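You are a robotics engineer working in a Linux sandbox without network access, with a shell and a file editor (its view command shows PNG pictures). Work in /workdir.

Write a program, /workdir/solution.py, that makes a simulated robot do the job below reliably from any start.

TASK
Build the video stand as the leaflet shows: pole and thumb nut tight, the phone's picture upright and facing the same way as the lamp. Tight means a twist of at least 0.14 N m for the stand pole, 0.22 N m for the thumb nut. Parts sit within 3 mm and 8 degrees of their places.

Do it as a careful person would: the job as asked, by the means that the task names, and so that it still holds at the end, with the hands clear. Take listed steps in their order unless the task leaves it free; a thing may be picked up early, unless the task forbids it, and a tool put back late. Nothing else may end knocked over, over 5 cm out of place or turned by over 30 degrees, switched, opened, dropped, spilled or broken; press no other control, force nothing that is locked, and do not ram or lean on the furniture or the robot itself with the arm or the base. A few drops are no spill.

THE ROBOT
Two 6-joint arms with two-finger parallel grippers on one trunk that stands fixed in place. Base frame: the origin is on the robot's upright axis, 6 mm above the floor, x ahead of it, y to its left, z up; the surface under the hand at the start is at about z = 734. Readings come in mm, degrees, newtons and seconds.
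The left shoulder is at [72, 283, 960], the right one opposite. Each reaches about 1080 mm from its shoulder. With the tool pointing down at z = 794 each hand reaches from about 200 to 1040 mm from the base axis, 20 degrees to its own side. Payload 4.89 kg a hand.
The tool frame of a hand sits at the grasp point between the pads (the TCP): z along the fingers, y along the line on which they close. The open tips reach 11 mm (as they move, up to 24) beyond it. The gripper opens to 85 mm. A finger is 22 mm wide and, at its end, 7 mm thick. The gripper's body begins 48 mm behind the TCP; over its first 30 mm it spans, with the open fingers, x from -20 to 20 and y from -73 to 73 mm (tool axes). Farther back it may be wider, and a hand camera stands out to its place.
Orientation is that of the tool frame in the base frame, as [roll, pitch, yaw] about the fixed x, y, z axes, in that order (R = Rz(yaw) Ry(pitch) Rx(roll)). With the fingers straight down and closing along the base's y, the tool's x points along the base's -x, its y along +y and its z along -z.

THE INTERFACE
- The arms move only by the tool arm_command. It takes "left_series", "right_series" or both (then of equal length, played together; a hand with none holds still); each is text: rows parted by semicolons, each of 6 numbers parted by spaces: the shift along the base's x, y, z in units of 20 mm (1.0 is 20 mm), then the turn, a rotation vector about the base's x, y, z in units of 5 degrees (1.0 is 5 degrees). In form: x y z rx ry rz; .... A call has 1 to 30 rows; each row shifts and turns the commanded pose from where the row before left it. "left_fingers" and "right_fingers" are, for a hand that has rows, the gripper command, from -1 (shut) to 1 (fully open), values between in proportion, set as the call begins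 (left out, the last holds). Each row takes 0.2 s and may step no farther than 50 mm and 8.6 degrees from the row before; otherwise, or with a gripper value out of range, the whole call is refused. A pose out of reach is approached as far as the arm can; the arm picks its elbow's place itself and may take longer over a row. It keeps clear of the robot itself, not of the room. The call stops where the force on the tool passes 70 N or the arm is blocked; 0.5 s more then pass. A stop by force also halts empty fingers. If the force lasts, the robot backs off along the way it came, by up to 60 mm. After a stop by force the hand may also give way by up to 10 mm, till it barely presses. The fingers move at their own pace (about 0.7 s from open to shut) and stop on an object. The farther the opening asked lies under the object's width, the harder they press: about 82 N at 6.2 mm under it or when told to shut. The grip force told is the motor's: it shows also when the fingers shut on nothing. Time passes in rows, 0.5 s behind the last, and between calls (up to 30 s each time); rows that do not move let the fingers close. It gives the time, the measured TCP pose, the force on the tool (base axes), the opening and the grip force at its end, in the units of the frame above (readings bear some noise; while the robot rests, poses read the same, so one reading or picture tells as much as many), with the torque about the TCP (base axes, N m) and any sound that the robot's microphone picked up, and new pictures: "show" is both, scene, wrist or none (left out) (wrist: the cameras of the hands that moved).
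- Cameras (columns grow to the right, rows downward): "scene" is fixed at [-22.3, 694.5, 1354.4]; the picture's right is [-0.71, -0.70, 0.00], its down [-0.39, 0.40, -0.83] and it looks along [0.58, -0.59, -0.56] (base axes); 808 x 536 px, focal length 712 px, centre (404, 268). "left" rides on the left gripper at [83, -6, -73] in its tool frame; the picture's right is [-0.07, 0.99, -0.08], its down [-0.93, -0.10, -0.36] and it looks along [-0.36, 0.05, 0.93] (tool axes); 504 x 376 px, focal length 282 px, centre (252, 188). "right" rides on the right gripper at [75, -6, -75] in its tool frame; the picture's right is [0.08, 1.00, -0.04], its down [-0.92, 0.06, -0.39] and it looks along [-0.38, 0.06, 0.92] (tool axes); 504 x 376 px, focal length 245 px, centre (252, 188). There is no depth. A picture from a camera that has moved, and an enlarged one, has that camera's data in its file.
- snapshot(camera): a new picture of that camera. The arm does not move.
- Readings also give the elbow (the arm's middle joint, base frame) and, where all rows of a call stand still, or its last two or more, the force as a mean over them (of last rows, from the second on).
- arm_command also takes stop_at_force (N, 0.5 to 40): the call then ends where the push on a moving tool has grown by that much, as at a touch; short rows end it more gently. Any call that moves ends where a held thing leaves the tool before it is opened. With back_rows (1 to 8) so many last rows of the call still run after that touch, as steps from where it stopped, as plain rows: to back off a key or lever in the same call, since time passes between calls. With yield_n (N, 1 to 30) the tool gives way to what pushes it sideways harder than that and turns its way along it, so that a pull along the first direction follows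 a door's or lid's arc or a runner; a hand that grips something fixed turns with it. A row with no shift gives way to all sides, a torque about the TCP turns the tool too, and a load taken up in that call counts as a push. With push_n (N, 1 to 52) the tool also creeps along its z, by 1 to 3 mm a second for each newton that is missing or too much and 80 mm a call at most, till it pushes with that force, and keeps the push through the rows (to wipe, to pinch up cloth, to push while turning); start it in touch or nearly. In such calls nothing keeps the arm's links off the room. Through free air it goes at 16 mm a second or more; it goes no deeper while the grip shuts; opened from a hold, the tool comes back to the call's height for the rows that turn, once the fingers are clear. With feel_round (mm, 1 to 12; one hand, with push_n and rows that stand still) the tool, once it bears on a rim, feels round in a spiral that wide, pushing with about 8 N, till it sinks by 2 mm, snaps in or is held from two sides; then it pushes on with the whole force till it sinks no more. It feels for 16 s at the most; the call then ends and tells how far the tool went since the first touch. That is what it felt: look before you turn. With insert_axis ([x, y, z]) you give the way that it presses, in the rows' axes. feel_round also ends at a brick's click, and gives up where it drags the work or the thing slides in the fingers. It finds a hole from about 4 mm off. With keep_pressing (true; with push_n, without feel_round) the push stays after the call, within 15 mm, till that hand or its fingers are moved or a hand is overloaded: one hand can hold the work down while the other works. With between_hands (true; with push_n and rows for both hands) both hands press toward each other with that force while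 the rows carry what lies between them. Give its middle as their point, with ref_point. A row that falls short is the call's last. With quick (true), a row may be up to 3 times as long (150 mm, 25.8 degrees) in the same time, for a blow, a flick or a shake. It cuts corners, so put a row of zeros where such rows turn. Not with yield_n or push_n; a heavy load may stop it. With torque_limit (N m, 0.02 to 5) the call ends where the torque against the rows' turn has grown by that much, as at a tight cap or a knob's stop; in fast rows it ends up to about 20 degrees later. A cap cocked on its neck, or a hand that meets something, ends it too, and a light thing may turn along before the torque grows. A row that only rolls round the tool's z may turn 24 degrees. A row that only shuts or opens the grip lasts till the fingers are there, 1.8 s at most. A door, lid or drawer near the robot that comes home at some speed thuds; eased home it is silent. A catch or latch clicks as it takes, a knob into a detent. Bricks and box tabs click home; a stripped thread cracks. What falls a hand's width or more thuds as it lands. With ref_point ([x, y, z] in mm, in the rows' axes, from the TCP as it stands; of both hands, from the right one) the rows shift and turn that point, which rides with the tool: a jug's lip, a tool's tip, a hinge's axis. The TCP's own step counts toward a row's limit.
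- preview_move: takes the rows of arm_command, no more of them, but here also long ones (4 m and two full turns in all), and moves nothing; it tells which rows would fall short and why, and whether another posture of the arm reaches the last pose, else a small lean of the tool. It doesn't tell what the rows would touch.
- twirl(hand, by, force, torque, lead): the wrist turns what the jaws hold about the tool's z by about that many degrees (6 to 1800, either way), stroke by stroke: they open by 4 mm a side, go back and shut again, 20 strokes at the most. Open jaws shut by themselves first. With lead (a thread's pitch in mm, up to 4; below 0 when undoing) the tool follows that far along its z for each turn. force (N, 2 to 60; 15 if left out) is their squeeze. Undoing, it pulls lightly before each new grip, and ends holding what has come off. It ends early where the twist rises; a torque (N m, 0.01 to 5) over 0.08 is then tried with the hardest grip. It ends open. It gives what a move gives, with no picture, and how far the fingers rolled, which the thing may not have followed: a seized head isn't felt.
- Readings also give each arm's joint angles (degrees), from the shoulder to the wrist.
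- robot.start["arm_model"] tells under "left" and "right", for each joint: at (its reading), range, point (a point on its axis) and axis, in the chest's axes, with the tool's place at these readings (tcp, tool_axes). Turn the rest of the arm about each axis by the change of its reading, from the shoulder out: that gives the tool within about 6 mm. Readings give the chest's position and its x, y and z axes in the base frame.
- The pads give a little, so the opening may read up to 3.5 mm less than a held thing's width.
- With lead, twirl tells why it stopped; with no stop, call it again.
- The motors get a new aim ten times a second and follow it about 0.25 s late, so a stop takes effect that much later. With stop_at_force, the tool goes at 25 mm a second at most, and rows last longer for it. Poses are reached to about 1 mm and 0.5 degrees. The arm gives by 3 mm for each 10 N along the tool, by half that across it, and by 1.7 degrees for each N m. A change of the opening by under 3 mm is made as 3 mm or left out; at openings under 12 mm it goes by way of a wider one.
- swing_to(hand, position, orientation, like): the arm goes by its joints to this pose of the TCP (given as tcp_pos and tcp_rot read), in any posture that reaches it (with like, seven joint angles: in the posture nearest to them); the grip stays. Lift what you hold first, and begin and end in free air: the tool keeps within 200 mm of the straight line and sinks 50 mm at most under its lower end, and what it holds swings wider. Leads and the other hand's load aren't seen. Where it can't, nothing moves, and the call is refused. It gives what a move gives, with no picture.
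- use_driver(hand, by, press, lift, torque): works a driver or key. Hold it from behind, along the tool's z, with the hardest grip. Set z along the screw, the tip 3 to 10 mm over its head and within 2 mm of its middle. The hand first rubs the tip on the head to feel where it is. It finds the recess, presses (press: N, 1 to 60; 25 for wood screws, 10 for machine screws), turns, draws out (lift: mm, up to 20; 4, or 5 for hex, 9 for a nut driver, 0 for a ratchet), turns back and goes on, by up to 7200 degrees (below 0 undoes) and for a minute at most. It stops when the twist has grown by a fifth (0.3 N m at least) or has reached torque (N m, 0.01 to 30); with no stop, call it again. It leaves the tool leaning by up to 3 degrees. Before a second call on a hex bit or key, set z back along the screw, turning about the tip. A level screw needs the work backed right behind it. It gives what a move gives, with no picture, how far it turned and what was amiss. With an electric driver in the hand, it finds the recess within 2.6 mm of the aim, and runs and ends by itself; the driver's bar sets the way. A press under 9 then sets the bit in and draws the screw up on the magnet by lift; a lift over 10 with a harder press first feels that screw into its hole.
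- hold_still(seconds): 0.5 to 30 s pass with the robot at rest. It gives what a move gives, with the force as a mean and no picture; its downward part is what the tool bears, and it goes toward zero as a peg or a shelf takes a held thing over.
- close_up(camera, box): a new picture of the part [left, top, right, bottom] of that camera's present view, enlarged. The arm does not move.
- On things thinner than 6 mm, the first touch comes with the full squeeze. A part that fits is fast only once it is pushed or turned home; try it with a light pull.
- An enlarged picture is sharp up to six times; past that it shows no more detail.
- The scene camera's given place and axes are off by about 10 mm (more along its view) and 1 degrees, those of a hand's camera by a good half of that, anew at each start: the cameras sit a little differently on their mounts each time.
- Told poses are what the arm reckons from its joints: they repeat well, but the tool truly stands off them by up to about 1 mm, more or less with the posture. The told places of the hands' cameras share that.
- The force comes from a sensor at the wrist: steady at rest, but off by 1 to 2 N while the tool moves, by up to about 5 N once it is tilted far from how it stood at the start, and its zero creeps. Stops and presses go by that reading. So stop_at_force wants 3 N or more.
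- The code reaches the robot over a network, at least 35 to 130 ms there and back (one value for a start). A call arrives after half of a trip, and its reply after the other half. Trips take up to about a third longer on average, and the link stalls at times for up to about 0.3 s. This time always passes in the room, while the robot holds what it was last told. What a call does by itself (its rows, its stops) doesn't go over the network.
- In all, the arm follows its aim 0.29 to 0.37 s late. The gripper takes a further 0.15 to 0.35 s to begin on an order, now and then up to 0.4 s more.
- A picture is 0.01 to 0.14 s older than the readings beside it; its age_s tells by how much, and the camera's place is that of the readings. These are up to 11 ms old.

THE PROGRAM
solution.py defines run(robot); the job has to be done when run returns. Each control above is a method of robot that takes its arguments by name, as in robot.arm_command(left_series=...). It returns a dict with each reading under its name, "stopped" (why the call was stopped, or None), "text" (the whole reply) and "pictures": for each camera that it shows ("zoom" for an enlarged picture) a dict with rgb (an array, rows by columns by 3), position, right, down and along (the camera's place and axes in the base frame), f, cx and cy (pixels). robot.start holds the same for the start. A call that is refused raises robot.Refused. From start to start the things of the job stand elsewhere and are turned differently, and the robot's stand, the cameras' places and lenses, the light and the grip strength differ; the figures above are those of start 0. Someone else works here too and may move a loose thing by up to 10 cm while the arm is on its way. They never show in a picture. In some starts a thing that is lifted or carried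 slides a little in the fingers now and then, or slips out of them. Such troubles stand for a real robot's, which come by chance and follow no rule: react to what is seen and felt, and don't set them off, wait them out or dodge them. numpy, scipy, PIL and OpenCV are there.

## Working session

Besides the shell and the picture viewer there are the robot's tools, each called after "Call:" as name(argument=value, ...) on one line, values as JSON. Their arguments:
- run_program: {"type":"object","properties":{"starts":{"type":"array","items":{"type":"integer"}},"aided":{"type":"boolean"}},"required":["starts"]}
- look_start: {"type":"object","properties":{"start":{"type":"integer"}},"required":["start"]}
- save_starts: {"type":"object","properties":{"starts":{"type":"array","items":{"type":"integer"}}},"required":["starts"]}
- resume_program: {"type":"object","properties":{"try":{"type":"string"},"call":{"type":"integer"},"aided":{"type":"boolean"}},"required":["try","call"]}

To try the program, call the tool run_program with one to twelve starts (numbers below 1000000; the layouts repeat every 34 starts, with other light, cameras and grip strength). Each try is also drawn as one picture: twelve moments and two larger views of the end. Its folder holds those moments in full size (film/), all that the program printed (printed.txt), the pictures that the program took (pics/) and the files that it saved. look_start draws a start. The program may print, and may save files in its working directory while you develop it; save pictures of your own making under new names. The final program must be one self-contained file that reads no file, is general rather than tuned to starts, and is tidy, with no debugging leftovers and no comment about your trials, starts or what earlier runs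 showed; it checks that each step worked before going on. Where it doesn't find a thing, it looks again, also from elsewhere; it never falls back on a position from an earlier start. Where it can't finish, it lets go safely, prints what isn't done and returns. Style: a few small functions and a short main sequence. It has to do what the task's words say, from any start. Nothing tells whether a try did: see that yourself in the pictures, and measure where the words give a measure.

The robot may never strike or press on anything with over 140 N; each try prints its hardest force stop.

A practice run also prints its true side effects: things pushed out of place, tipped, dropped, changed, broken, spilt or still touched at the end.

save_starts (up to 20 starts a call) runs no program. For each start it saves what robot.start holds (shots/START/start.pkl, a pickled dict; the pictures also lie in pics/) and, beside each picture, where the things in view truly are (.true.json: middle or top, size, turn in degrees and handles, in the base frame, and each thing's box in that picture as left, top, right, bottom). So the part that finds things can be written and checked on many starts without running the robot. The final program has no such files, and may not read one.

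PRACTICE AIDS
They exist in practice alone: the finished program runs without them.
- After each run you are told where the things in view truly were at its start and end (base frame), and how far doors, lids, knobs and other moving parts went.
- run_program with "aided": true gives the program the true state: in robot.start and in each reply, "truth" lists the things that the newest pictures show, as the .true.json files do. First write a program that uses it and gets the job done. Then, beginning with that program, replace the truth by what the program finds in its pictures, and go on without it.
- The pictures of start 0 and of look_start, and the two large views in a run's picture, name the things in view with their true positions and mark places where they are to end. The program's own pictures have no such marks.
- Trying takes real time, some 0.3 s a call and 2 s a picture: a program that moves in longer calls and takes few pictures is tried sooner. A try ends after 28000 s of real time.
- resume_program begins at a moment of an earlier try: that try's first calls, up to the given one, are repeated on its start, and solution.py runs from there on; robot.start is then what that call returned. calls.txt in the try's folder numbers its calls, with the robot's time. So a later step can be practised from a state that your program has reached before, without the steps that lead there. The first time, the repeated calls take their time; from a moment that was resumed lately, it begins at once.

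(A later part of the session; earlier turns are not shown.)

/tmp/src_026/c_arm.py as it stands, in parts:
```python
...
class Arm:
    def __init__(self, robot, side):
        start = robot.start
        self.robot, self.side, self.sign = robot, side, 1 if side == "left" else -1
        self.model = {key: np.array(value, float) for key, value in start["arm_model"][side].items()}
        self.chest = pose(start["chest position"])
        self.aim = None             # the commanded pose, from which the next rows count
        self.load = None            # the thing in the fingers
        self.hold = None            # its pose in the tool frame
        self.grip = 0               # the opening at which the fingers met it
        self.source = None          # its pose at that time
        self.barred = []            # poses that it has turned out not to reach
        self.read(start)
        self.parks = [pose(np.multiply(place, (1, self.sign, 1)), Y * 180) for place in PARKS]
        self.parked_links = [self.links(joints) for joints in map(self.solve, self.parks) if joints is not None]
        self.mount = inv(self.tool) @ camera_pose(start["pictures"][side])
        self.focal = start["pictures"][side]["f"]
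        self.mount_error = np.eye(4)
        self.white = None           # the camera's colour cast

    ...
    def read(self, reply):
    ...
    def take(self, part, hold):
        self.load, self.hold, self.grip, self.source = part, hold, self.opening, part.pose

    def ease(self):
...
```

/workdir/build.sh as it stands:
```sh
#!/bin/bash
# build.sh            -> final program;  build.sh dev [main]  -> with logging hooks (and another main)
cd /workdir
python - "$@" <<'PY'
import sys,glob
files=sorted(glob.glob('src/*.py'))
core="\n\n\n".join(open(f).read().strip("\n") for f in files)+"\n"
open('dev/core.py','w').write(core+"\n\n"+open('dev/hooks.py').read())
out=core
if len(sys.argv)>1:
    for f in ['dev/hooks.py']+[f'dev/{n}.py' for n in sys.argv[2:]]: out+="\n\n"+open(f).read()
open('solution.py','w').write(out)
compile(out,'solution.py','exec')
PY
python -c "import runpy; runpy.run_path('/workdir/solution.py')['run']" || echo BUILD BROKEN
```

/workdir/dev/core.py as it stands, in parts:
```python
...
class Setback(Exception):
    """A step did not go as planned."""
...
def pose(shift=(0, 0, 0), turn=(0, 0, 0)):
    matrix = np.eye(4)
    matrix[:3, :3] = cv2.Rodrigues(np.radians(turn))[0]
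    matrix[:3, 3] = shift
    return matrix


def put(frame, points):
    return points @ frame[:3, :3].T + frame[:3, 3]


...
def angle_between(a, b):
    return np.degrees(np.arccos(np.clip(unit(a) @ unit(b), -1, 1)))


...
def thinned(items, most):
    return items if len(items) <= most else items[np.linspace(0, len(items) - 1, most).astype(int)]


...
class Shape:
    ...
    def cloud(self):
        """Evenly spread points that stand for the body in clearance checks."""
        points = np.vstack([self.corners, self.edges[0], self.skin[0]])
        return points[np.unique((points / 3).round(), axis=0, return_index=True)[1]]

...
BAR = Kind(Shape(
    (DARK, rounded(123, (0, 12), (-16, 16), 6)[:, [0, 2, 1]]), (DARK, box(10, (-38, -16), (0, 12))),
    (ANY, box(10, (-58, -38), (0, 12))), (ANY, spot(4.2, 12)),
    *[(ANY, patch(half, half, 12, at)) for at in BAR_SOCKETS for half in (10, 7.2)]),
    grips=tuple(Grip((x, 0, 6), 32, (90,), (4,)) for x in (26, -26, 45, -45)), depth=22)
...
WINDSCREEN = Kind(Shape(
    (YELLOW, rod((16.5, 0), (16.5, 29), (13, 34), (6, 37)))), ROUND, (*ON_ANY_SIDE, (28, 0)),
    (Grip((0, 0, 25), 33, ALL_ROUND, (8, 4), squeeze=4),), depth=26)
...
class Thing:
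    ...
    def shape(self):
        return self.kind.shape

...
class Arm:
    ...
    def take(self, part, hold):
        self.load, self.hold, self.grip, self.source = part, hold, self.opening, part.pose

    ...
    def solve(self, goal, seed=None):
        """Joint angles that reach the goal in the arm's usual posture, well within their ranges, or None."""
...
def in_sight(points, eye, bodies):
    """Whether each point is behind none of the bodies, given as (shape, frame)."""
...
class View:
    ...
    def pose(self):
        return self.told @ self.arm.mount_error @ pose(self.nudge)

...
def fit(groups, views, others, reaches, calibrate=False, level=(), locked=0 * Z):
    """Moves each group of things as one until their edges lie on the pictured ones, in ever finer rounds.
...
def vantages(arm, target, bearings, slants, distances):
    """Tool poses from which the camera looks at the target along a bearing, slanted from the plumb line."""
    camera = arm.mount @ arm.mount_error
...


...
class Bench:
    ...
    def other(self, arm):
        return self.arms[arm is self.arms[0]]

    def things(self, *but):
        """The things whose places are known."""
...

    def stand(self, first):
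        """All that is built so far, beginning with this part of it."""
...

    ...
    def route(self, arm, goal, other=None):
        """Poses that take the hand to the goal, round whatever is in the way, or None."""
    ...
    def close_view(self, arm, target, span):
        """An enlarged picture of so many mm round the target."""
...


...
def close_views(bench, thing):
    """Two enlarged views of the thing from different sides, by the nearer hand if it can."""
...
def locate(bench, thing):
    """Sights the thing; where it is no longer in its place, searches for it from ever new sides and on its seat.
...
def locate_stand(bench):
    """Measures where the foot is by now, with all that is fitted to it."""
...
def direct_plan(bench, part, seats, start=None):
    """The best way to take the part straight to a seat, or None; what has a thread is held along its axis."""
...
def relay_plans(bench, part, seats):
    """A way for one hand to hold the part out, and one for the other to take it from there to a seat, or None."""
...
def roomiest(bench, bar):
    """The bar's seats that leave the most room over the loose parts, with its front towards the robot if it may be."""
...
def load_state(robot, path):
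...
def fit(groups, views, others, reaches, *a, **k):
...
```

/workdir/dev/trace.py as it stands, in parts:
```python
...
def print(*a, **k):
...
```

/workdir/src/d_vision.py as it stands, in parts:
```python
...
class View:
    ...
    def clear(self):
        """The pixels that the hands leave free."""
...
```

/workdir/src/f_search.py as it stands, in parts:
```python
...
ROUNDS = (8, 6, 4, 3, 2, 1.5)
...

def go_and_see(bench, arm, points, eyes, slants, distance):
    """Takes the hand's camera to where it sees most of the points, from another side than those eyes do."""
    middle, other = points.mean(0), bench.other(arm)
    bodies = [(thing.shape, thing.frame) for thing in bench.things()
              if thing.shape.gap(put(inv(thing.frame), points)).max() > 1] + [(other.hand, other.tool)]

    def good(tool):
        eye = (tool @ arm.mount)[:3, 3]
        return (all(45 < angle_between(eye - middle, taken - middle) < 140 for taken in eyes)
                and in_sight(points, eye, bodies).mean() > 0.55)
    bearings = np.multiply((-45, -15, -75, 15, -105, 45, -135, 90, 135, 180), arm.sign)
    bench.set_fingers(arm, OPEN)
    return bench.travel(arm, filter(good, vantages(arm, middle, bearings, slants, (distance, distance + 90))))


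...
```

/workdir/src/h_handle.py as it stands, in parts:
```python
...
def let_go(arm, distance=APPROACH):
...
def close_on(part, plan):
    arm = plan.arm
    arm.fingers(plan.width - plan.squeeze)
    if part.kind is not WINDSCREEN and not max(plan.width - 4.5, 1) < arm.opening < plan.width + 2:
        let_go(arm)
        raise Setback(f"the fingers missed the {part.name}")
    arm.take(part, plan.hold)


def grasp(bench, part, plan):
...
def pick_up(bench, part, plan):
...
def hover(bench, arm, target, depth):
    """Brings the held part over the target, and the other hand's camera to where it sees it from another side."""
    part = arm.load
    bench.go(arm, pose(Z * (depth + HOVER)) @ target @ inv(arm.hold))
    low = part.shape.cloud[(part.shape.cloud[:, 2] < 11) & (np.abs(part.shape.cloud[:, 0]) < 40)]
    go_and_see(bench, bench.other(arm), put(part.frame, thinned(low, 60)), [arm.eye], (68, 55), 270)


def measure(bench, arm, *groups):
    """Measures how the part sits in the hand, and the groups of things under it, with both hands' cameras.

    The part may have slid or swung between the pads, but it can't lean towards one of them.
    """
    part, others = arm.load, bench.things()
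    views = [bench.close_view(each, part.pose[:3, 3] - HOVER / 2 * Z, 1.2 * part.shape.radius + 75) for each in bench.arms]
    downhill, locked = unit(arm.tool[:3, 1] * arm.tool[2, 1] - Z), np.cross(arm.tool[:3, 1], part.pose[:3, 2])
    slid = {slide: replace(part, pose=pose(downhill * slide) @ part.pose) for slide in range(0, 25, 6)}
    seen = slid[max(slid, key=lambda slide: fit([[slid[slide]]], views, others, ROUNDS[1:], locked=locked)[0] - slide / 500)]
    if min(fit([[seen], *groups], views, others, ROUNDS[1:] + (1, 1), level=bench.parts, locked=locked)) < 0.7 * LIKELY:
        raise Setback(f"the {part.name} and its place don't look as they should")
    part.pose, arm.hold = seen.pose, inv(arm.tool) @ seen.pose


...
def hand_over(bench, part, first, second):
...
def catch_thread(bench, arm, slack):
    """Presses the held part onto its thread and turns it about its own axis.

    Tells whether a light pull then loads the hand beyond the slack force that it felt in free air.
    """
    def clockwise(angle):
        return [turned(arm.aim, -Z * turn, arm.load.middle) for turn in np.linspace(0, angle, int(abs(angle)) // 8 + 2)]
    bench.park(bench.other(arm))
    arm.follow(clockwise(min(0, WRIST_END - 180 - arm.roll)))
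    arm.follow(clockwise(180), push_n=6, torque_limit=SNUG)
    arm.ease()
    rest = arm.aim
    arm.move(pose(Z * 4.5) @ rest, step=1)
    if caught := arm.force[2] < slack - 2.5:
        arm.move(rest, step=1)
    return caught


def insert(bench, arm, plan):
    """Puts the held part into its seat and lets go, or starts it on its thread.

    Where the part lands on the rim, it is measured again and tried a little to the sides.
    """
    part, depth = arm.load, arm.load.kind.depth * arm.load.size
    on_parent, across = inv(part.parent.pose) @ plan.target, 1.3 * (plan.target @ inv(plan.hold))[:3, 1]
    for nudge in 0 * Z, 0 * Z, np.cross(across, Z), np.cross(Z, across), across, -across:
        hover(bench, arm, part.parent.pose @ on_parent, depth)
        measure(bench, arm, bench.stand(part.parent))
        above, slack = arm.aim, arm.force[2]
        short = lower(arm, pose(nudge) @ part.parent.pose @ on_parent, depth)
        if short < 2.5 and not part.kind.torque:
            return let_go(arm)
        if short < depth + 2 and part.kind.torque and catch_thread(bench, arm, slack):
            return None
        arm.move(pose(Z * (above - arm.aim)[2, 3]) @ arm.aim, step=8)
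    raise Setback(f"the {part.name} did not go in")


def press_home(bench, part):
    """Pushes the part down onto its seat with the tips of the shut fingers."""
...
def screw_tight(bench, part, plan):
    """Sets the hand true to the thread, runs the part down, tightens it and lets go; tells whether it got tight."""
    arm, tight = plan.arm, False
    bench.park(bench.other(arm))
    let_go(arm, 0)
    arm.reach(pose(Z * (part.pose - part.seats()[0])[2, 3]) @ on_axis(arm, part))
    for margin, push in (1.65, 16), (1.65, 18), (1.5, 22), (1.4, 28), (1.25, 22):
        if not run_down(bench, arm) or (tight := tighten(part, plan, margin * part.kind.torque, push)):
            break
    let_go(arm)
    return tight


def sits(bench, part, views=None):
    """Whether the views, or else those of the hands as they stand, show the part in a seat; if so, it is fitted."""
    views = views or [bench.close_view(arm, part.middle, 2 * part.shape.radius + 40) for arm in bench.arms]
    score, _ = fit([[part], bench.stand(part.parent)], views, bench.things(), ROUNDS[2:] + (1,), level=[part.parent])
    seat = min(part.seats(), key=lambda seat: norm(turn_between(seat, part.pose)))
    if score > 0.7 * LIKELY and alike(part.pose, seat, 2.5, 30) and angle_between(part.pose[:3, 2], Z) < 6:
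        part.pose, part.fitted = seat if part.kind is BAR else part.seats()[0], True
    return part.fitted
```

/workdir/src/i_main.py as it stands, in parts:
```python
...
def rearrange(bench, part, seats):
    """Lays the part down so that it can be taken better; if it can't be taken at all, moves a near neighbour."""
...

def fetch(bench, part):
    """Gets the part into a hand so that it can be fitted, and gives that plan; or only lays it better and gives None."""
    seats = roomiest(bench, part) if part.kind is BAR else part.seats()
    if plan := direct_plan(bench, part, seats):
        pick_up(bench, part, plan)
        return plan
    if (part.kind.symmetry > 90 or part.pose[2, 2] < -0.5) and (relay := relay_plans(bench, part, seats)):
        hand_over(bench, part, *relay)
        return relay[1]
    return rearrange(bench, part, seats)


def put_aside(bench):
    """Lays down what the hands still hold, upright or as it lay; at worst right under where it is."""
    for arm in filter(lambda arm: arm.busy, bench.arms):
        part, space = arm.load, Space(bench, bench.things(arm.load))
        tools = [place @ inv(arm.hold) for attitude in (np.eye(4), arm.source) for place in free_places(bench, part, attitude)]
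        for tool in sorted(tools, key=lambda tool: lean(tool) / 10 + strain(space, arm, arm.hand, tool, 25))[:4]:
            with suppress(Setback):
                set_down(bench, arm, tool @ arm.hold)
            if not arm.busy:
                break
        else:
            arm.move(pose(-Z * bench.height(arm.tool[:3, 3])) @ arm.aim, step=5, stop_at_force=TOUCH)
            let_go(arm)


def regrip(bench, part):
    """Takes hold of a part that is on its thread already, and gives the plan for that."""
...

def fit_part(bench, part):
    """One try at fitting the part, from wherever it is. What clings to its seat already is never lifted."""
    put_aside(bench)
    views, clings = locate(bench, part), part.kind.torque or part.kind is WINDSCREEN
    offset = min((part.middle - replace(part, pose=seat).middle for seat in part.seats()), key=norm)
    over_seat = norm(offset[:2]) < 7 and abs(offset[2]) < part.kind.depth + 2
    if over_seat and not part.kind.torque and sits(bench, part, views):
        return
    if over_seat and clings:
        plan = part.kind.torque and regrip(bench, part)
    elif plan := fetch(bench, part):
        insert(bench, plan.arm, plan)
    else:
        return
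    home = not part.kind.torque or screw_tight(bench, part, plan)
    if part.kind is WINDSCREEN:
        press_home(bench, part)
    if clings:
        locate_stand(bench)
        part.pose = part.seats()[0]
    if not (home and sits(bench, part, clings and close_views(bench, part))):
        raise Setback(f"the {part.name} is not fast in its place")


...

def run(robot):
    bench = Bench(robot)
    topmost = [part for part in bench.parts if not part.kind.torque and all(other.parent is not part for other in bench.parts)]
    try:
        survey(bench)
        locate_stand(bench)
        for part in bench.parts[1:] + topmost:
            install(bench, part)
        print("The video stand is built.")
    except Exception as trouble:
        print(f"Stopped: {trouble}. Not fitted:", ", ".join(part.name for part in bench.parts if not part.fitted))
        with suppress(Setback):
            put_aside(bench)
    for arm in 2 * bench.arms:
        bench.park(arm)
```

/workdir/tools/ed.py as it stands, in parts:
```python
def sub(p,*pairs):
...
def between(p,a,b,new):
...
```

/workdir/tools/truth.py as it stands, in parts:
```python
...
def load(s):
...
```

```bash
cd /workdir && cat > dev/t_cov.py <<'EOF'
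import pickle,glob,numpy as np
from collections import Counter
n=Counter()
for f in sorted(glob.glob('runs/0[23][0368]_*/fit_*_measure.pkl')):
    d=pickle.load(open(f,'rb')); t=d['things']; P=t[0][1][:3,3]; n['all']+=1
    for v in d['views']:
        l=np.linalg.inv(v['told'])@np.r_[P,1]; u=l[:2]/l[2]*v['focal']+v['centre']
        if l[2]<0 or l[2]>400 or not (-50<u[0]<900 and -50<u[1]<700): print(f[5:-12],t[0][0],len(t),v['side'],l[:3].round(),u.round()); n[t[0][0]]+=1
print(n)
EOF
python dev/t_cov.py; cat dev/fake.py | head -70; cat dev/par.sh
```

```text
033_start7/fit_0217 thumb nut 3 right [484. 107. 457.] [803. 204.]
Counter({'all': 387, 'thumb nut': 1})
"""Kinematic dry run: perfect vision, perfect arm."""
from off import *
import traceback
OUT=[]
def say(*a): OUT.append(' '.join(map(str,a)))
def follow(self,poses,opening=None,**o):
    if opening is not None: self.opening=max(opening,getattr(self,'stop',0))
    for p in poses:
        j=self.solve(p,self.joints)
        if j is None:
            j=self.solve(p)
            if j is None: FAULT[0]+=1; continue
        self.joints=j
    self.aim=self.tool=poses[-1]; ROWS[0]+=len(poses)+2.5
    if self.load: self.load.pose=self.tool@self.hold
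ROWS=[0]; FAULT=[0]
Arm.follow=follow; Bench.settle=lambda s:None
Bench.close_view=lambda s,arm,t,span:NS(eye=arm.eye,project=lambda p:np.zeros(2),grain=1,agreement=lambda t,*a:-abs(turn_between(t.pose,s.parts[2].pose)[2]))
core.fit=lambda groups,views,*a,**k:[.6*bool(views)]*len(groups); core.phone_marks=lambda *a:0
_g=core.grasp
def grasp(b,part,plan):
    say('%s%.1f %.0f/%.0f'%(plan.arm.side[0],plan.cost,lean(part.pose@inv(plan.hold)),lean(plan.target@inv(plan.hold)))+('' if part is CUR[0] else '('+part.name[-5:]+')'))
    plan.arm.stop=plan.width; _g(b,part,plan)
core.grasp=grasp
def lower(arm,target,depth): arm.move(target@inv(arm.hold)); return 0
core.lower=lower
def screw(b,part,plan): b.park(b.other(plan.arm)) or say('NOPARK'); core.let_go(plan.arm); return True
core.screw_tight=screw
def wrap(name,tag):
    f=getattr(core,name)
    def g(*a,**k): say(tag); return f(*a,**k)
    setattr(core,name,g)
wrap('set_down','DOWN'); wrap('hand_over','RELAY')
_cv=core.close_views
def close_views(b,t):
    v=_cv(b,t)
    if len(v)<2: say('VIEWS%d'%len(v))
    return v
core.close_views=close_views
_m=core.measure
def measure(b,arm,*g):
    o=b.other(arm); p=put(inv(o.tool@o.mount),arm.load.pose[:3,3])
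    if p[2]>420 or norm(p[:2])>.6*p[2]: say('NOWATCH')
    return _m(b,arm,*g)
core.measure=measure
core.print=lambda *a:say('!!',*a) if not a[0].startswith('The') else None
core.sweep=lambda *a:[]; core.search=lambda *a:None
CUR=[None]
def one(b,part):
    CUR[0]=part; OUT.clear(); t0=time.time()
    try: core.install(b,part)
    except Setback as e: say('FAIL',e)
    except Exception: say('CRASH',traceback.format_exc()[-330:]); say('x')
    if not part.fitted:
        for a in b.arms: a.load=None
        part.pose=part.seats()[0]; part.fitted=True
    if time.time()-t0>8: say('%.0fs'%(time.time()-t0))
    return list(OUT)
def layout(s):
    f=f'/workdir/dev/rec/state{s}.pkl'
    if not os.path.exists(f):
        import subprocess; subprocess.run([sys.executable,'-c',f"from t5 import *;b=loaded({s})[0];save_state(b,'tmp{s}');os.rename('state_tmp{s}.pkl','{f}')"])
    return load_state(NS(Refused=KeyboardInterrupt),f)
def brief(part,o): return part.name[-6:]+' '+' '.join(o)[:420]+'; ' if len(o)>(3 if part.kind is POLE else 1) or float(o[0][1:].split()[0])>12 else ''
if __name__=='__main__':
    for s in sys.argv[1:]:
        b=layout(s); ROWS[0]=FAULT[0]=0; print(s,end=': ')
        for part in b.parts[1:]:
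            if part.pose is not None: print(brief(part,one(b,part)),end='')
        print('| faults',FAULT[0],flush=True)
#!/bin/bash
# par.sh script args... : splits the args over two processes
cd /workdir/dev; export OMP_NUM_THREADS=1 OPENBLAS_NUM_THREADS=1; s=$1; shift; a=(); b=(); i=0
for x in "$@"; do if (( i++ % 2 )); then b+=($x); else a+=($x); fi; done
python $s "${a[@]}" > /tmp/a.txt 2>&1 & python $s "${b[@]}" > /tmp/b.txt 2>&1; wait; cat /tmp/a.txt /tmp/b.txt
```

```bash
cd /workdir/dev && cat > t_nw.py <<'EOF'
from fake import *
b=load_state(NS(Refused=KeyboardInterrupt),'/workdir/runs/033_start7/state_thumb_nut.pkl')
d=pickle.load(open('/workdir/runs/033_start7/fit_0217_measure.pkl','rb'))
for a,(o,T) in zip(b.arms,d['views'][0]['hands']):
    a.tool=a.aim=T; a.opening=o; a.joints=a.solve(T); print(T[:3,3],T[:3,2],T[:3,0],a.joints)
nut=b.parts[3]; arm,other=b.arms
nut.pose=pose(arm.tool[:3,3]-29.5*Z); arm.take(nut,inv(arm.tool)@nut.pose)
low = nut.shape.cloud[(nut.shape.cloud[:, 2] < 11)]
points=put(nut.frame, thinned(low, 60)); middle=points.mean(0)
bodies = [(t.shape, t.frame) for t in b.things(nut)] + [(arm.hand, arm.tool)]
bearings = np.multiply((-45, -15, -75, 15, -105, 45, -135, 90, 135, 180), other.sign)
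for (sl,be,side),tool in zip(product((68,55),bearings,(1,-1)),vantages(other,middle,bearings,(68,55),(270,))):
    eye=(tool@other.mount)[:3,3]
    if other.solve(tool) is not None: print(sl,be,side,'ang %.0f vis %.2f'%(angle_between(eye-middle,arm.eye-middle),in_sight(points,eye,bodies).mean()),bool(b.route(other,tool,arm)),bool(b.route(other,tool)))
EOF
python t_nw.py
```

```text
[533.6 126.6 892.3] [-0. -0. -1.] [-1.  -0.3  0. ] [ 17.8  17.    0.  109.3 126.3  89.8  35.1]
[ 330.1 -341.2 1179.4] [ 0. -0. -1.] [-1.  0. -0.] [-12.2 -33.2   0.  107.7  75.   90.  -12.2]
68 45 1 ang 33 vis 0.75 True True
68 15 1 ang 29 vis 0.90 False False
68 75 1 ang 49 vis 0.53 True True
68 -15 1 ang 41 vis 0.68 False True
68 105 1 ang 67 vis 0.25 True True
68 -45 1 ang 59 vis 0.43 False True
68 135 1 ang 85 vis 0.42 True True
55 45 1 ang 22 vis 0.73 True True
55 15 1 ang 17 vis 0.90 False True
55 75 1 ang 39 vis 0.50 True True
55 -15 1 ang 31 vis 0.65 False True
55 105 1 ang 58 vis 0.23 True True
55 -45 1 ang 50 vis 0.40 False True
55 -45 -1 ang 48 vis 0.43 False False
55 135 1 ang 74 vis 0.38 True True
55 135 -1 ang 78 vis 0.43 True True
```

```bash
cd /workdir && cat tools/ed.py && python - <<'EOF'
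import sys; sys.path.insert(0,'tools')
from ed import *
import inspect
def rep(f,a,b):
    s=open(f).read(); assert s.count(a)==1,(f,a,s.count(a)); open(f,'w').write(s.replace(a,b))
rep('src/c_arm.py','''        self.grip = 0               # the opening at which the fingers met it
        self.source = None          # its pose at that time
''','''        self.grip = 0               # the opening at which the fingers met it
        self.source = None          # its pose at that time
        self.first_hold = None      # the same in the tool frame
''')
rep('src/c_arm.py','''        self.load, self.hold, self.grip, self.source = part, hold, self.opening, part.pose
''','''        self.load, self.hold, self.grip, self.source, self.first_hold = part, hold, self.opening, part.pose, hold
''')
rep('src/f_search.py','''def go_and_see(bench, arm, points, eyes, slants, distance):
    """Takes the hand's camera to where it sees most of the points, from another side than those eyes do."""''','''def go_and_see(bench, arm, points, eyes, slants, distance, share=0.55):
    """Takes the hand's camera to where it sees that share of the points, from another side than those eyes do."""''')
rep('src/f_search.py','''bodies).mean() > 0.55)''','''bodies).mean() > share)''')
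rep('src/h_handle.py','''    go_and_see(bench, bench.other(arm), put(part.frame, thinned(low, 60)), [arm.eye], (68, 55), 270)
''','''    for share in 0.55, 0.35, 0.15:
        if go_and_see(bench, bench.other(arm), put(part.frame, thinned(low, 60)), [arm.eye], (68, 55), 270, share):
            break
''')
rep('src/h_handle.py','''    slid = {slide: replace(part, pose=pose(downhill * slide) @ part.pose) for slide in range(0, 25, 6)}
    seen = slid[max(slid, key=lambda slide: fit([[slid[slide]]], views, others, ROUNDS[1:], locked=locked)[0] - slide / 500)]
''','''    taken = arm.tool @ arm.first_hold

    def worth(guess):
        score, = fit([[guess]], views, others, ROUNDS[1:], locked=locked)
        return score - (norm((guess.pose - taken)[:3, 3]) + angle_between(guess.pose[:3, 2], taken[:3, 2])) / 500
    seen = max([replace(part)] + [replace(part, pose=pose(downhill * slide) @ taken) for slide in range(0, 25, 6)], key=worth)
''')
rep('src/h_handle.py','''    Tells whether a light pull then loads the hand beyond the slack force that it felt in free air.
''','''    Tells whether a light pull is then held back, or loads the hand beyond the slack force that it felt in free air.
''')
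rep('src/h_handle.py','''    if caught := arm.force[2] < slack - 2.5:
''','''    if caught := arm.force[2] < slack - 2.5 or (arm.tool - rest)[2, 3] < 1:
''')
rep('src/h_handle.py','''(1.65, 16), (1.65, 18), (1.5, 22), (1.4, 28), (1.25, 22):''','''(2.2, 18), (2.2, 24), (1.9, 20), (1.65, 30), (1.3, 22):''')
EOF
cat src/g_plan.py
```

```text
def sub(p,*pairs):
    s=open(p).read()
    for a,b in pairs:
        assert a in s,(p,a); s=s.replace(a,b)
    open(p,'w').write(s)
def between(p,a,b,new):
    s=open(p).read(); i=s.index(a); j=s.index(b,i) if b else len(s)
    open(p,'w').write(s[:i]+new+s[j:])
# ---------------------------------------------------------------- choosing a grip

APPROACH = 35       # the straight last stretch to a grip, and the first one away from it
MEETING = 500, 0, 1060      # where one hand passes a part to the other


@dataclass
class Plan:
    arm: Arm
    hold: np.ndarray        # the part's pose in the tool frame
    target: np.ndarray      # the pose that the part is to get
    width: float
    squeeze: float
    cost: float

    @property
    def opening(self):
        return wide_enough(self.width)


def wide_enough(width):
    return min(round(width) + 10, OPEN)


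def lean(tool):
    return angle_between(tool[:3, 2], -Z)


def holds(part, target, most_lean):
    """The ways to hold the part both as it lies and at the target, as (cost, grip, hold); the plainest first."""
    found = []
    for rank, grip in enumerate(part.kind.grips):
        for yaw, flip, pitch, depth in product(grip.yaws, (-90, 90), range(0, 360, 15), grip.depths):
            tool = (pose(np.multiply(grip.point, part.size), X * grip.roll) @ pose(turn=Z * (yaw + flip))
                    @ pose(turn=Y * pitch) @ pose(Z * (depth * part.size - tip_reach(grip.width * part.size))))
            taking, leaving = lean(part.pose @ tool), lean(target @ tool)
            if taking < 70 and leaving < most_lean:
                cost = (taking / 30) ** 2 + (leaving / 30) ** 2 + leaving / 30 + 0.5 * rank + 0.7 * grip.depths.index(depth)
                found.append((cost + 4 * abs((part.pose @ tool)[2, 1]), grip, inv(tool)))
    return sorted(found, key=lambda item: item[0])


def strain(space, arm, hand, tool, lift):
    """The cost of working at this pose: it grows as the room shrinks and the arm twists, and is infinite where it can't."""
    stations = [tool, tool @ pose(-Z * APPROACH / 2), tool @ pose(-Z * APPROACH), pose(Z * lift) @ tool]
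    room = space.beside(hand, tool) if space.under(hand, tool) > 0.8 else 0
    joints = arm.solve(tool) if room > 1 else None
    if joints is None or space.round_links(arm, joints) < 18:
        return np.inf
    room = min(room, *(space.beside(hand, station) for station in stations[1:]))
    for station in stations[2:]:
        there = arm.solve(station, joints) if room > 1 else None
        if there is None or not space.bench.other(arm).can_yield(arm, station, there):
            return np.inf
    return 12 / min(room, 12) - 1 + (joints[6] / 150) ** 4 + ((joints[5] - 90) / 60) ** 4 + ramp(-arm.sign * tool[1, 3], -100, 300)


def plans(bench, part, targets, most_lean, start=None):
    """The ways for one hand to take the part from the start to one of the targets, all tilted alike; the best first."""
    space, found, known = Space(bench, bench.things(part)), [], {}
    part = part if start is None else replace(part, pose=start)

    def cost_at(arm, width, tool):
        key = arm.side, width, tuple((tool * (30, 30, 30, 1)).round().ravel())
        if key not in known:
            known[key] = strain(space, arm, hand_shape(round(width), wide_enough(width)), tool, part.kind.depth + 15)
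        return known[key]
    for plain, grip, hold in holds(part, targets[0], most_lean):
        while found and found[0].cost <= plain:
            yield found.pop(0)
        width = grip.width * part.size
        if hand_shape(round(width) + 4).gap(put(hold, part.shape.cloud * part.size)).min() < 0:
            continue
        for arm, target in product(bench.arms, targets):
            cost = plain + cost_at(arm, width, part.pose @ inv(hold))
            if cost < np.inf:
                cost += cost_at(arm, width, target @ inv(hold))
            if cost < np.inf:
                found.append(Plan(arm, hold, target, width, grip.squeeze, cost + norm(turn_between(part.pose, target)) / 900))
        found.sort(key=lambda plan: plan.cost)
    yield from found


def direct_plan(bench, part, seats, start=None):
    """The best way to take the part straight to a seat, or None; what has a thread is held along its axis."""
    return next(plans(bench, part, seats, 3 if part.kind.torque else 50, start), None)


def free_places(bench, part, attitude):
    """Poses for the part, tilted as given, at a few roomy places on the board."""
    places = put(bench.board.frame, np.mgrid[-280:281:20, -100:101:20, BOARD_TOP:BOARD_TOP + 1].reshape(3, -1).T)
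    room = KDTree(Space(bench, bench.things()).points[:, :2]).query(places[:, :2])[0] - part.shape.radius
    worth = room.clip(max=50) - norm(places[:, :2] - (540, part.middle[1] / 2), axis=1) / 12
    chosen = []
    for place in places[np.argsort(-worth)]:
        if len(chosen) < 3 and all(norm(place - other) > 80 for other in chosen):
            chosen.append(place)
    corners = put(attitude, part.shape.corners * part.size)
    underside = np.r_[corners[:, :2].mean(0), corners[:, 2].min()]
    return [pose(place, Z * turn) @ pose(-underside) @ attitude for place in chosen for turn in range(0, 360, 45)]


def moving_plan(bench, part, attitude):
    """A way to set the part down at a roomy place, tilted as given and turned otherwise than it is, or None."""
    targets = [place for place in free_places(bench, part, attitude) if norm(turn_between(part.pose, place)) > 60]
    return next(plans(bench, part, targets, 70), None)


def staging_plan(bench, part, seats, attitude):
    """A way to set the part down, tilted as given, where it can then be taken straight to a seat, or None."""
    ways = islice(plans(bench, part, free_places(bench, part, attitude), 70), 60)
    firsts = {id(plan.target): plan for plan in reversed(list(ways))}
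    return next((plan for plan in sorted(firsts.values(), key=lambda plan: plan.cost)[:6]
                 if direct_plan(bench, part, seats, plan.target)), None)


def share_part(first, second):
    """Whether two hands can hold the part together, and either can come or go meanwhile."""
    a, b = (hand_shape(round(plan.width), plan.opening) for plan in (first, second))
    between = first.hold @ inv(second.hold)
    return first.arm is not second.arm and between[2, 2] < 0.3 and all(
        a.gap(put(pose(Z * leaving) @ between @ pose(-Z * coming), b.cloud)).min() > 4
        for leaving, coming in [(0, 0), (APPROACH, 0), (0, APPROACH)])


def relay_plans(bench, part, seats):
    """A way for one hand to hold the part out, and one for the other to take it from there to a seat, or None."""
    takings = islice(plans(bench, part, [part.pose], 50), 40)
    leavings = [plan for seat in seats[:2] for plan in islice(plans(bench, part, [seat], 3 if part.kind.torque else 20, seat), 20)]
    space = Space(bench, bench.things(part))
    for first, second in sorted(product(takings, leavings), key=lambda pair: pair[0].cost + pair[1].cost):
        if share_part(first, second):
            a, b = first.hold[2, :3], second.hold[2, :3]
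            even = Rotation.align_vectors([Y * first.arm.sign, -Z], [b - a, a + b + 1e-3])[0].as_rotvec(degrees=True)
            for roll in 0, -25, 25:
                meeting = pose(MEETING, Y * roll) @ pose(turn=even) @ pose(-part.shape.middle)
                if all(strain(space, plan.arm, hand_shape(plan.opening), meeting @ inv(plan.hold) @ pose(-Z * back), 0) < 7
                       for plan in (first, second) for back in (0, APPROACH)):
                    return replace(first, target=meeting), second
    return None


def roomiest(bench, bar):
    """The bar's seats that leave the most room over the loose parts, with its front towards the robot if it may be."""
    loose = [(KDTree(put(thing.frame, thing.shape.cloud)[:, :2]), min(thing.shape.radius / 30, 2))
             for thing in bench.things(bench.board, bar) if not thing.fitted]
    outline = np.r_[bar.shape.cloud, CRADLE.shape.cloud + (*BAR_SOCKETS[2], 0)][::9] * bar.size

    def crowding(seat):
        return norm(turn_between(seat, bench.board.pose)) / 300 + sum(
            weight * ramp(tree.query(put(seat, outline)[:, :2])[0].min(), 60, 0) ** 2 for tree, weight in loose)
    return sorted(bar.seats(), key=crowding)[:2]
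```

```bash
cd /workdir && python - <<'EOF'
import sys; sys.path.insert(0,'tools')
from ed import *
sub('src/h_handle.py',('(2.2, 18), (2.2, 24), (1.9, 20), (1.65, 30), (1.3, 22):','(2.2, 18), (2, 26), (1.65, 16), (1.5, 28), (1.25, 22):'))
between('src/i_main.py','def fetch(','def put_aside','''def fetch(bench, part):
    """Gets the part into a hand so that it can be fitted, laying it better first where needed, and gives that plan."""
    for _ in range(4):
        seats = roomiest(bench, part) if part.kind is BAR else part.seats()
        if plan := direct_plan(bench, part, seats):
            pick_up(bench, part, plan)
            return plan
        if (part.kind.symmetry > 90 or part.pose[2, 2] < -0.5) and (relay := relay_plans(bench, part, seats)):
            hand_over(bench, part, *relay)
            return relay[1]
        rearrange(bench, part, seats)
        locate(bench, part)
    raise Setback(f"the {part.name} can't be taken the way it has to go in")


''')
between('src/i_main.py','def fit_part(','def run(','''def over_seat(part):
    offset = min((part.middle - replace(part, pose=seat).middle for seat in part.seats()), key=norm)
    return norm(offset[:2]) < 7 and abs(offset[2]) < part.kind.depth + 2


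def inspect(bench, part):
    """Whether the part sits in its place, wherever the work on it has pushed the stand."""
    locate_stand(bench)
    part.pose = part.seats()[0]
    return sits(bench, part, close_views(bench, part))


def fit_part(bench, part):
    """One try at fitting the part, from wherever it is; tells whether it worked. What clings to its seat is never lifted."""
    views = locate(bench, part)
    begun = over_seat(part)
    if part.kind.torque:
        plan = regrip(bench, part) if begun else insert(bench, fetch(bench, part))
        return screw_tight(bench, part, plan) and inspect(bench, part)
    if begun and sits(bench, part, views):
        return True
    if part.kind is not WINDSCREEN:
        insert(bench, fetch(bench, part))
        return sits(bench, part, [bench.close_view(arm, part.middle, 2 * part.shape.radius + 40) for arm in bench.arms])
    if not begun:
        insert(bench, fetch(bench, part))
    press_home(bench, part)
    return inspect(bench, part)


def install(bench, part):
    """Fits the part, or makes sure that it still sits in its place."""
    part.fitted = False
    for arm in bench.arms:
        arm.barred.clear()
    for _ in range(10):
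        try:
            put_aside(bench)
            if fit_part(bench, part):
                return print(f"The {part.name} is in its place.")
            print(f"Trying again: the {part.name} is not fast in its place.")
        except (Setback, bench.robot.Refused) as setback:
            if part.pose is None:
                raise
            print(f"Trying again: {setback}.")
        with suppress(Setback):
            put_aside(bench)
        locate_stand(bench)
    raise Setback(f"the {part.name} could not be fitted")


''')
sub('src/h_handle.py',
('''def insert(bench, arm, plan):
    """Puts the held part into its seat and lets go, or starts it on its thread.
''','''def insert(bench, plan):
    """Puts the held part into its seat and lets go, or starts it on its thread; gives the plan back.
'''),
('''    part, depth = arm.load, arm.load.kind.depth * arm.load.size
''','''    arm, part = plan.arm, plan.arm.load
    depth = part.kind.depth * part.size
'''),
('''            return let_go(arm)
        if short < depth + 2 and part.kind.torque and catch_thread(bench, arm, slack):
            return None
''','''            let_go(arm)
            return plan
        if short < depth + 2 and part.kind.torque and catch_thread(bench, arm, slack):
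            return plan
'''),
('''def sits(bench, part, views=None):
    """Whether the views, or else those of the hands as they stand, show the part in a seat; if so, it is fitted."""
    views = views or [bench.close_view(arm, part.middle, 2 * part.shape.radius + 40) for arm in bench.arms]
''','''def sits(bench, part, views):
    """Whether the views show the part in a seat; if so, it counts as fitted."""
'''))
EOF
grep -n "def fit" -A48 src/d_vision.py
```

```text
176:def fit(groups, views, others, reaches, calibrate=False, level=(), locked=0 * Z):
177-    """Moves each group of things as one until their edges lie on the pictured ones, in ever finer rounds.
178-
179-    The first thing of a group counts most; if it is among the level ones, the group keeps its tilt. The first group
180-    doesn't turn about the locked axis. With calibrate, the cameras' mounts and the size of the very first thing are
181-    found as well. Gives each group's likeness.
182-    """
183-    arms = list(dict.fromkeys(view.arm for view in views))
184-    sizes = [6] * len(groups) + [3] * len(views) + [6] * len(arms) + [1]
185-    keys = [id(item) for item in (*groups, *views, *arms)] + ["size"]
186-    slots = dict(zip(keys, np.split(np.arange(sum(sizes)), np.cumsum(sizes))))
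187-
188-    def motion(points, across, pivot):
189-        return np.c_[across, np.radians(np.cross(points - pivot, across))]
190-
191-    for reach in reaches:
192-        blocks, offsets, weights = [np.zeros((0, sum(sizes)))], [[]], [[]]
193-        for view, group in product(views, groups):
194-            for thing in filter(view.covers, group):
195-                points, across, offset, weight = view.outline(thing, others, reach)
196-                block, axes = np.zeros((len(points), sum(sizes))), view.pose[:3, :3]
197-                block[:, slots[id(group)]] = motion(points, across, group[0].middle)
198-                block[:, slots[id(view)]] = -across @ axes
199-                if calibrate:
200-                    block[:, slots[id(view.arm)]] = -motion(points, across, view.eye) @ np.kron(np.eye(2), axes)
201-                    block[:, -1] = (thing is groups[0][0]) * (across * (points - thing.pose[:3, 3])).sum(1) / 300
202-                blocks.append(block)
203-                offsets.append(offset)
204-                weights.append(weight * (1 if thing is group[0] else 0.15))
205-        stiffness, pull = np.full(sum(sizes), 0.02), np.zeros(sum(sizes))
206-        for view in views:
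207-            stiffness[slots[id(view)]], pull[slots[id(view)]] = 8, -8 * view.nudge
208-        for group in groups:
209-            stiffness[slots[id(group)][3:5]] += 1e6 * (group[0] in level)
210-        stiffness = np.diag(stiffness)
211-        stiffness[3:6, 3:6] += 1e6 * np.outer(locked, locked)
212-        step = robust_step(np.vstack(blocks), np.concatenate(offsets), np.concatenate(weights), stiffness, pull, reach)
213-        for group in groups:
214-            (shift, turn), pivot = step[slots[id(group)]].reshape(2, 3), group[0].middle
215-            for thing in group:
216-                thing.pose = pose(shift) @ turned(thing.pose, turn, pivot)
217-        for view in views:
218-            view.nudge = view.nudge + step[slots[id(view)]]
219-        for arm in arms:
220-            arm.mount_error = arm.mount_error @ pose(*step[slots[id(arm)]].reshape(2, 3))
221-        groups[0][0].size *= 1 + step[-1] / 300
222-    scores = [likeness(group, views, others) for group in groups]
223-    for view in views:
224-        view.nudge = np.zeros(3)
```

```bash
cd /workdir && ./build.sh dev trace && sed -i 's/^core.lower=lower$/core.lower=lower; core.catch_thread=lambda *a:True/' dev/fake.py && timeout 550 dev/par.sh fake.py 0 1 2 16 2>&1 | cut -c1-700
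```

```text
0: o lamp RELAY r19.3 3/45 l1.2 45/0; ophone r12.4 51/45; | faults 4
2:  riser l1.5 0/0 DOWN l7.8 45/45; o lamp l1.6 19/19 DOWN RELAY l0.2 4/67 r1.4 68/0; | faults 0
1: ffuser r3.1 3/0 DOWN l2.7 0/0; | faults 0
16:  riser l7.7 60/30 !! Trying again: the left hand found no way to its goal. l7.8 45/45; cradle RELAY l1.8 0/45 r4.6 45/0; | faults 0
```

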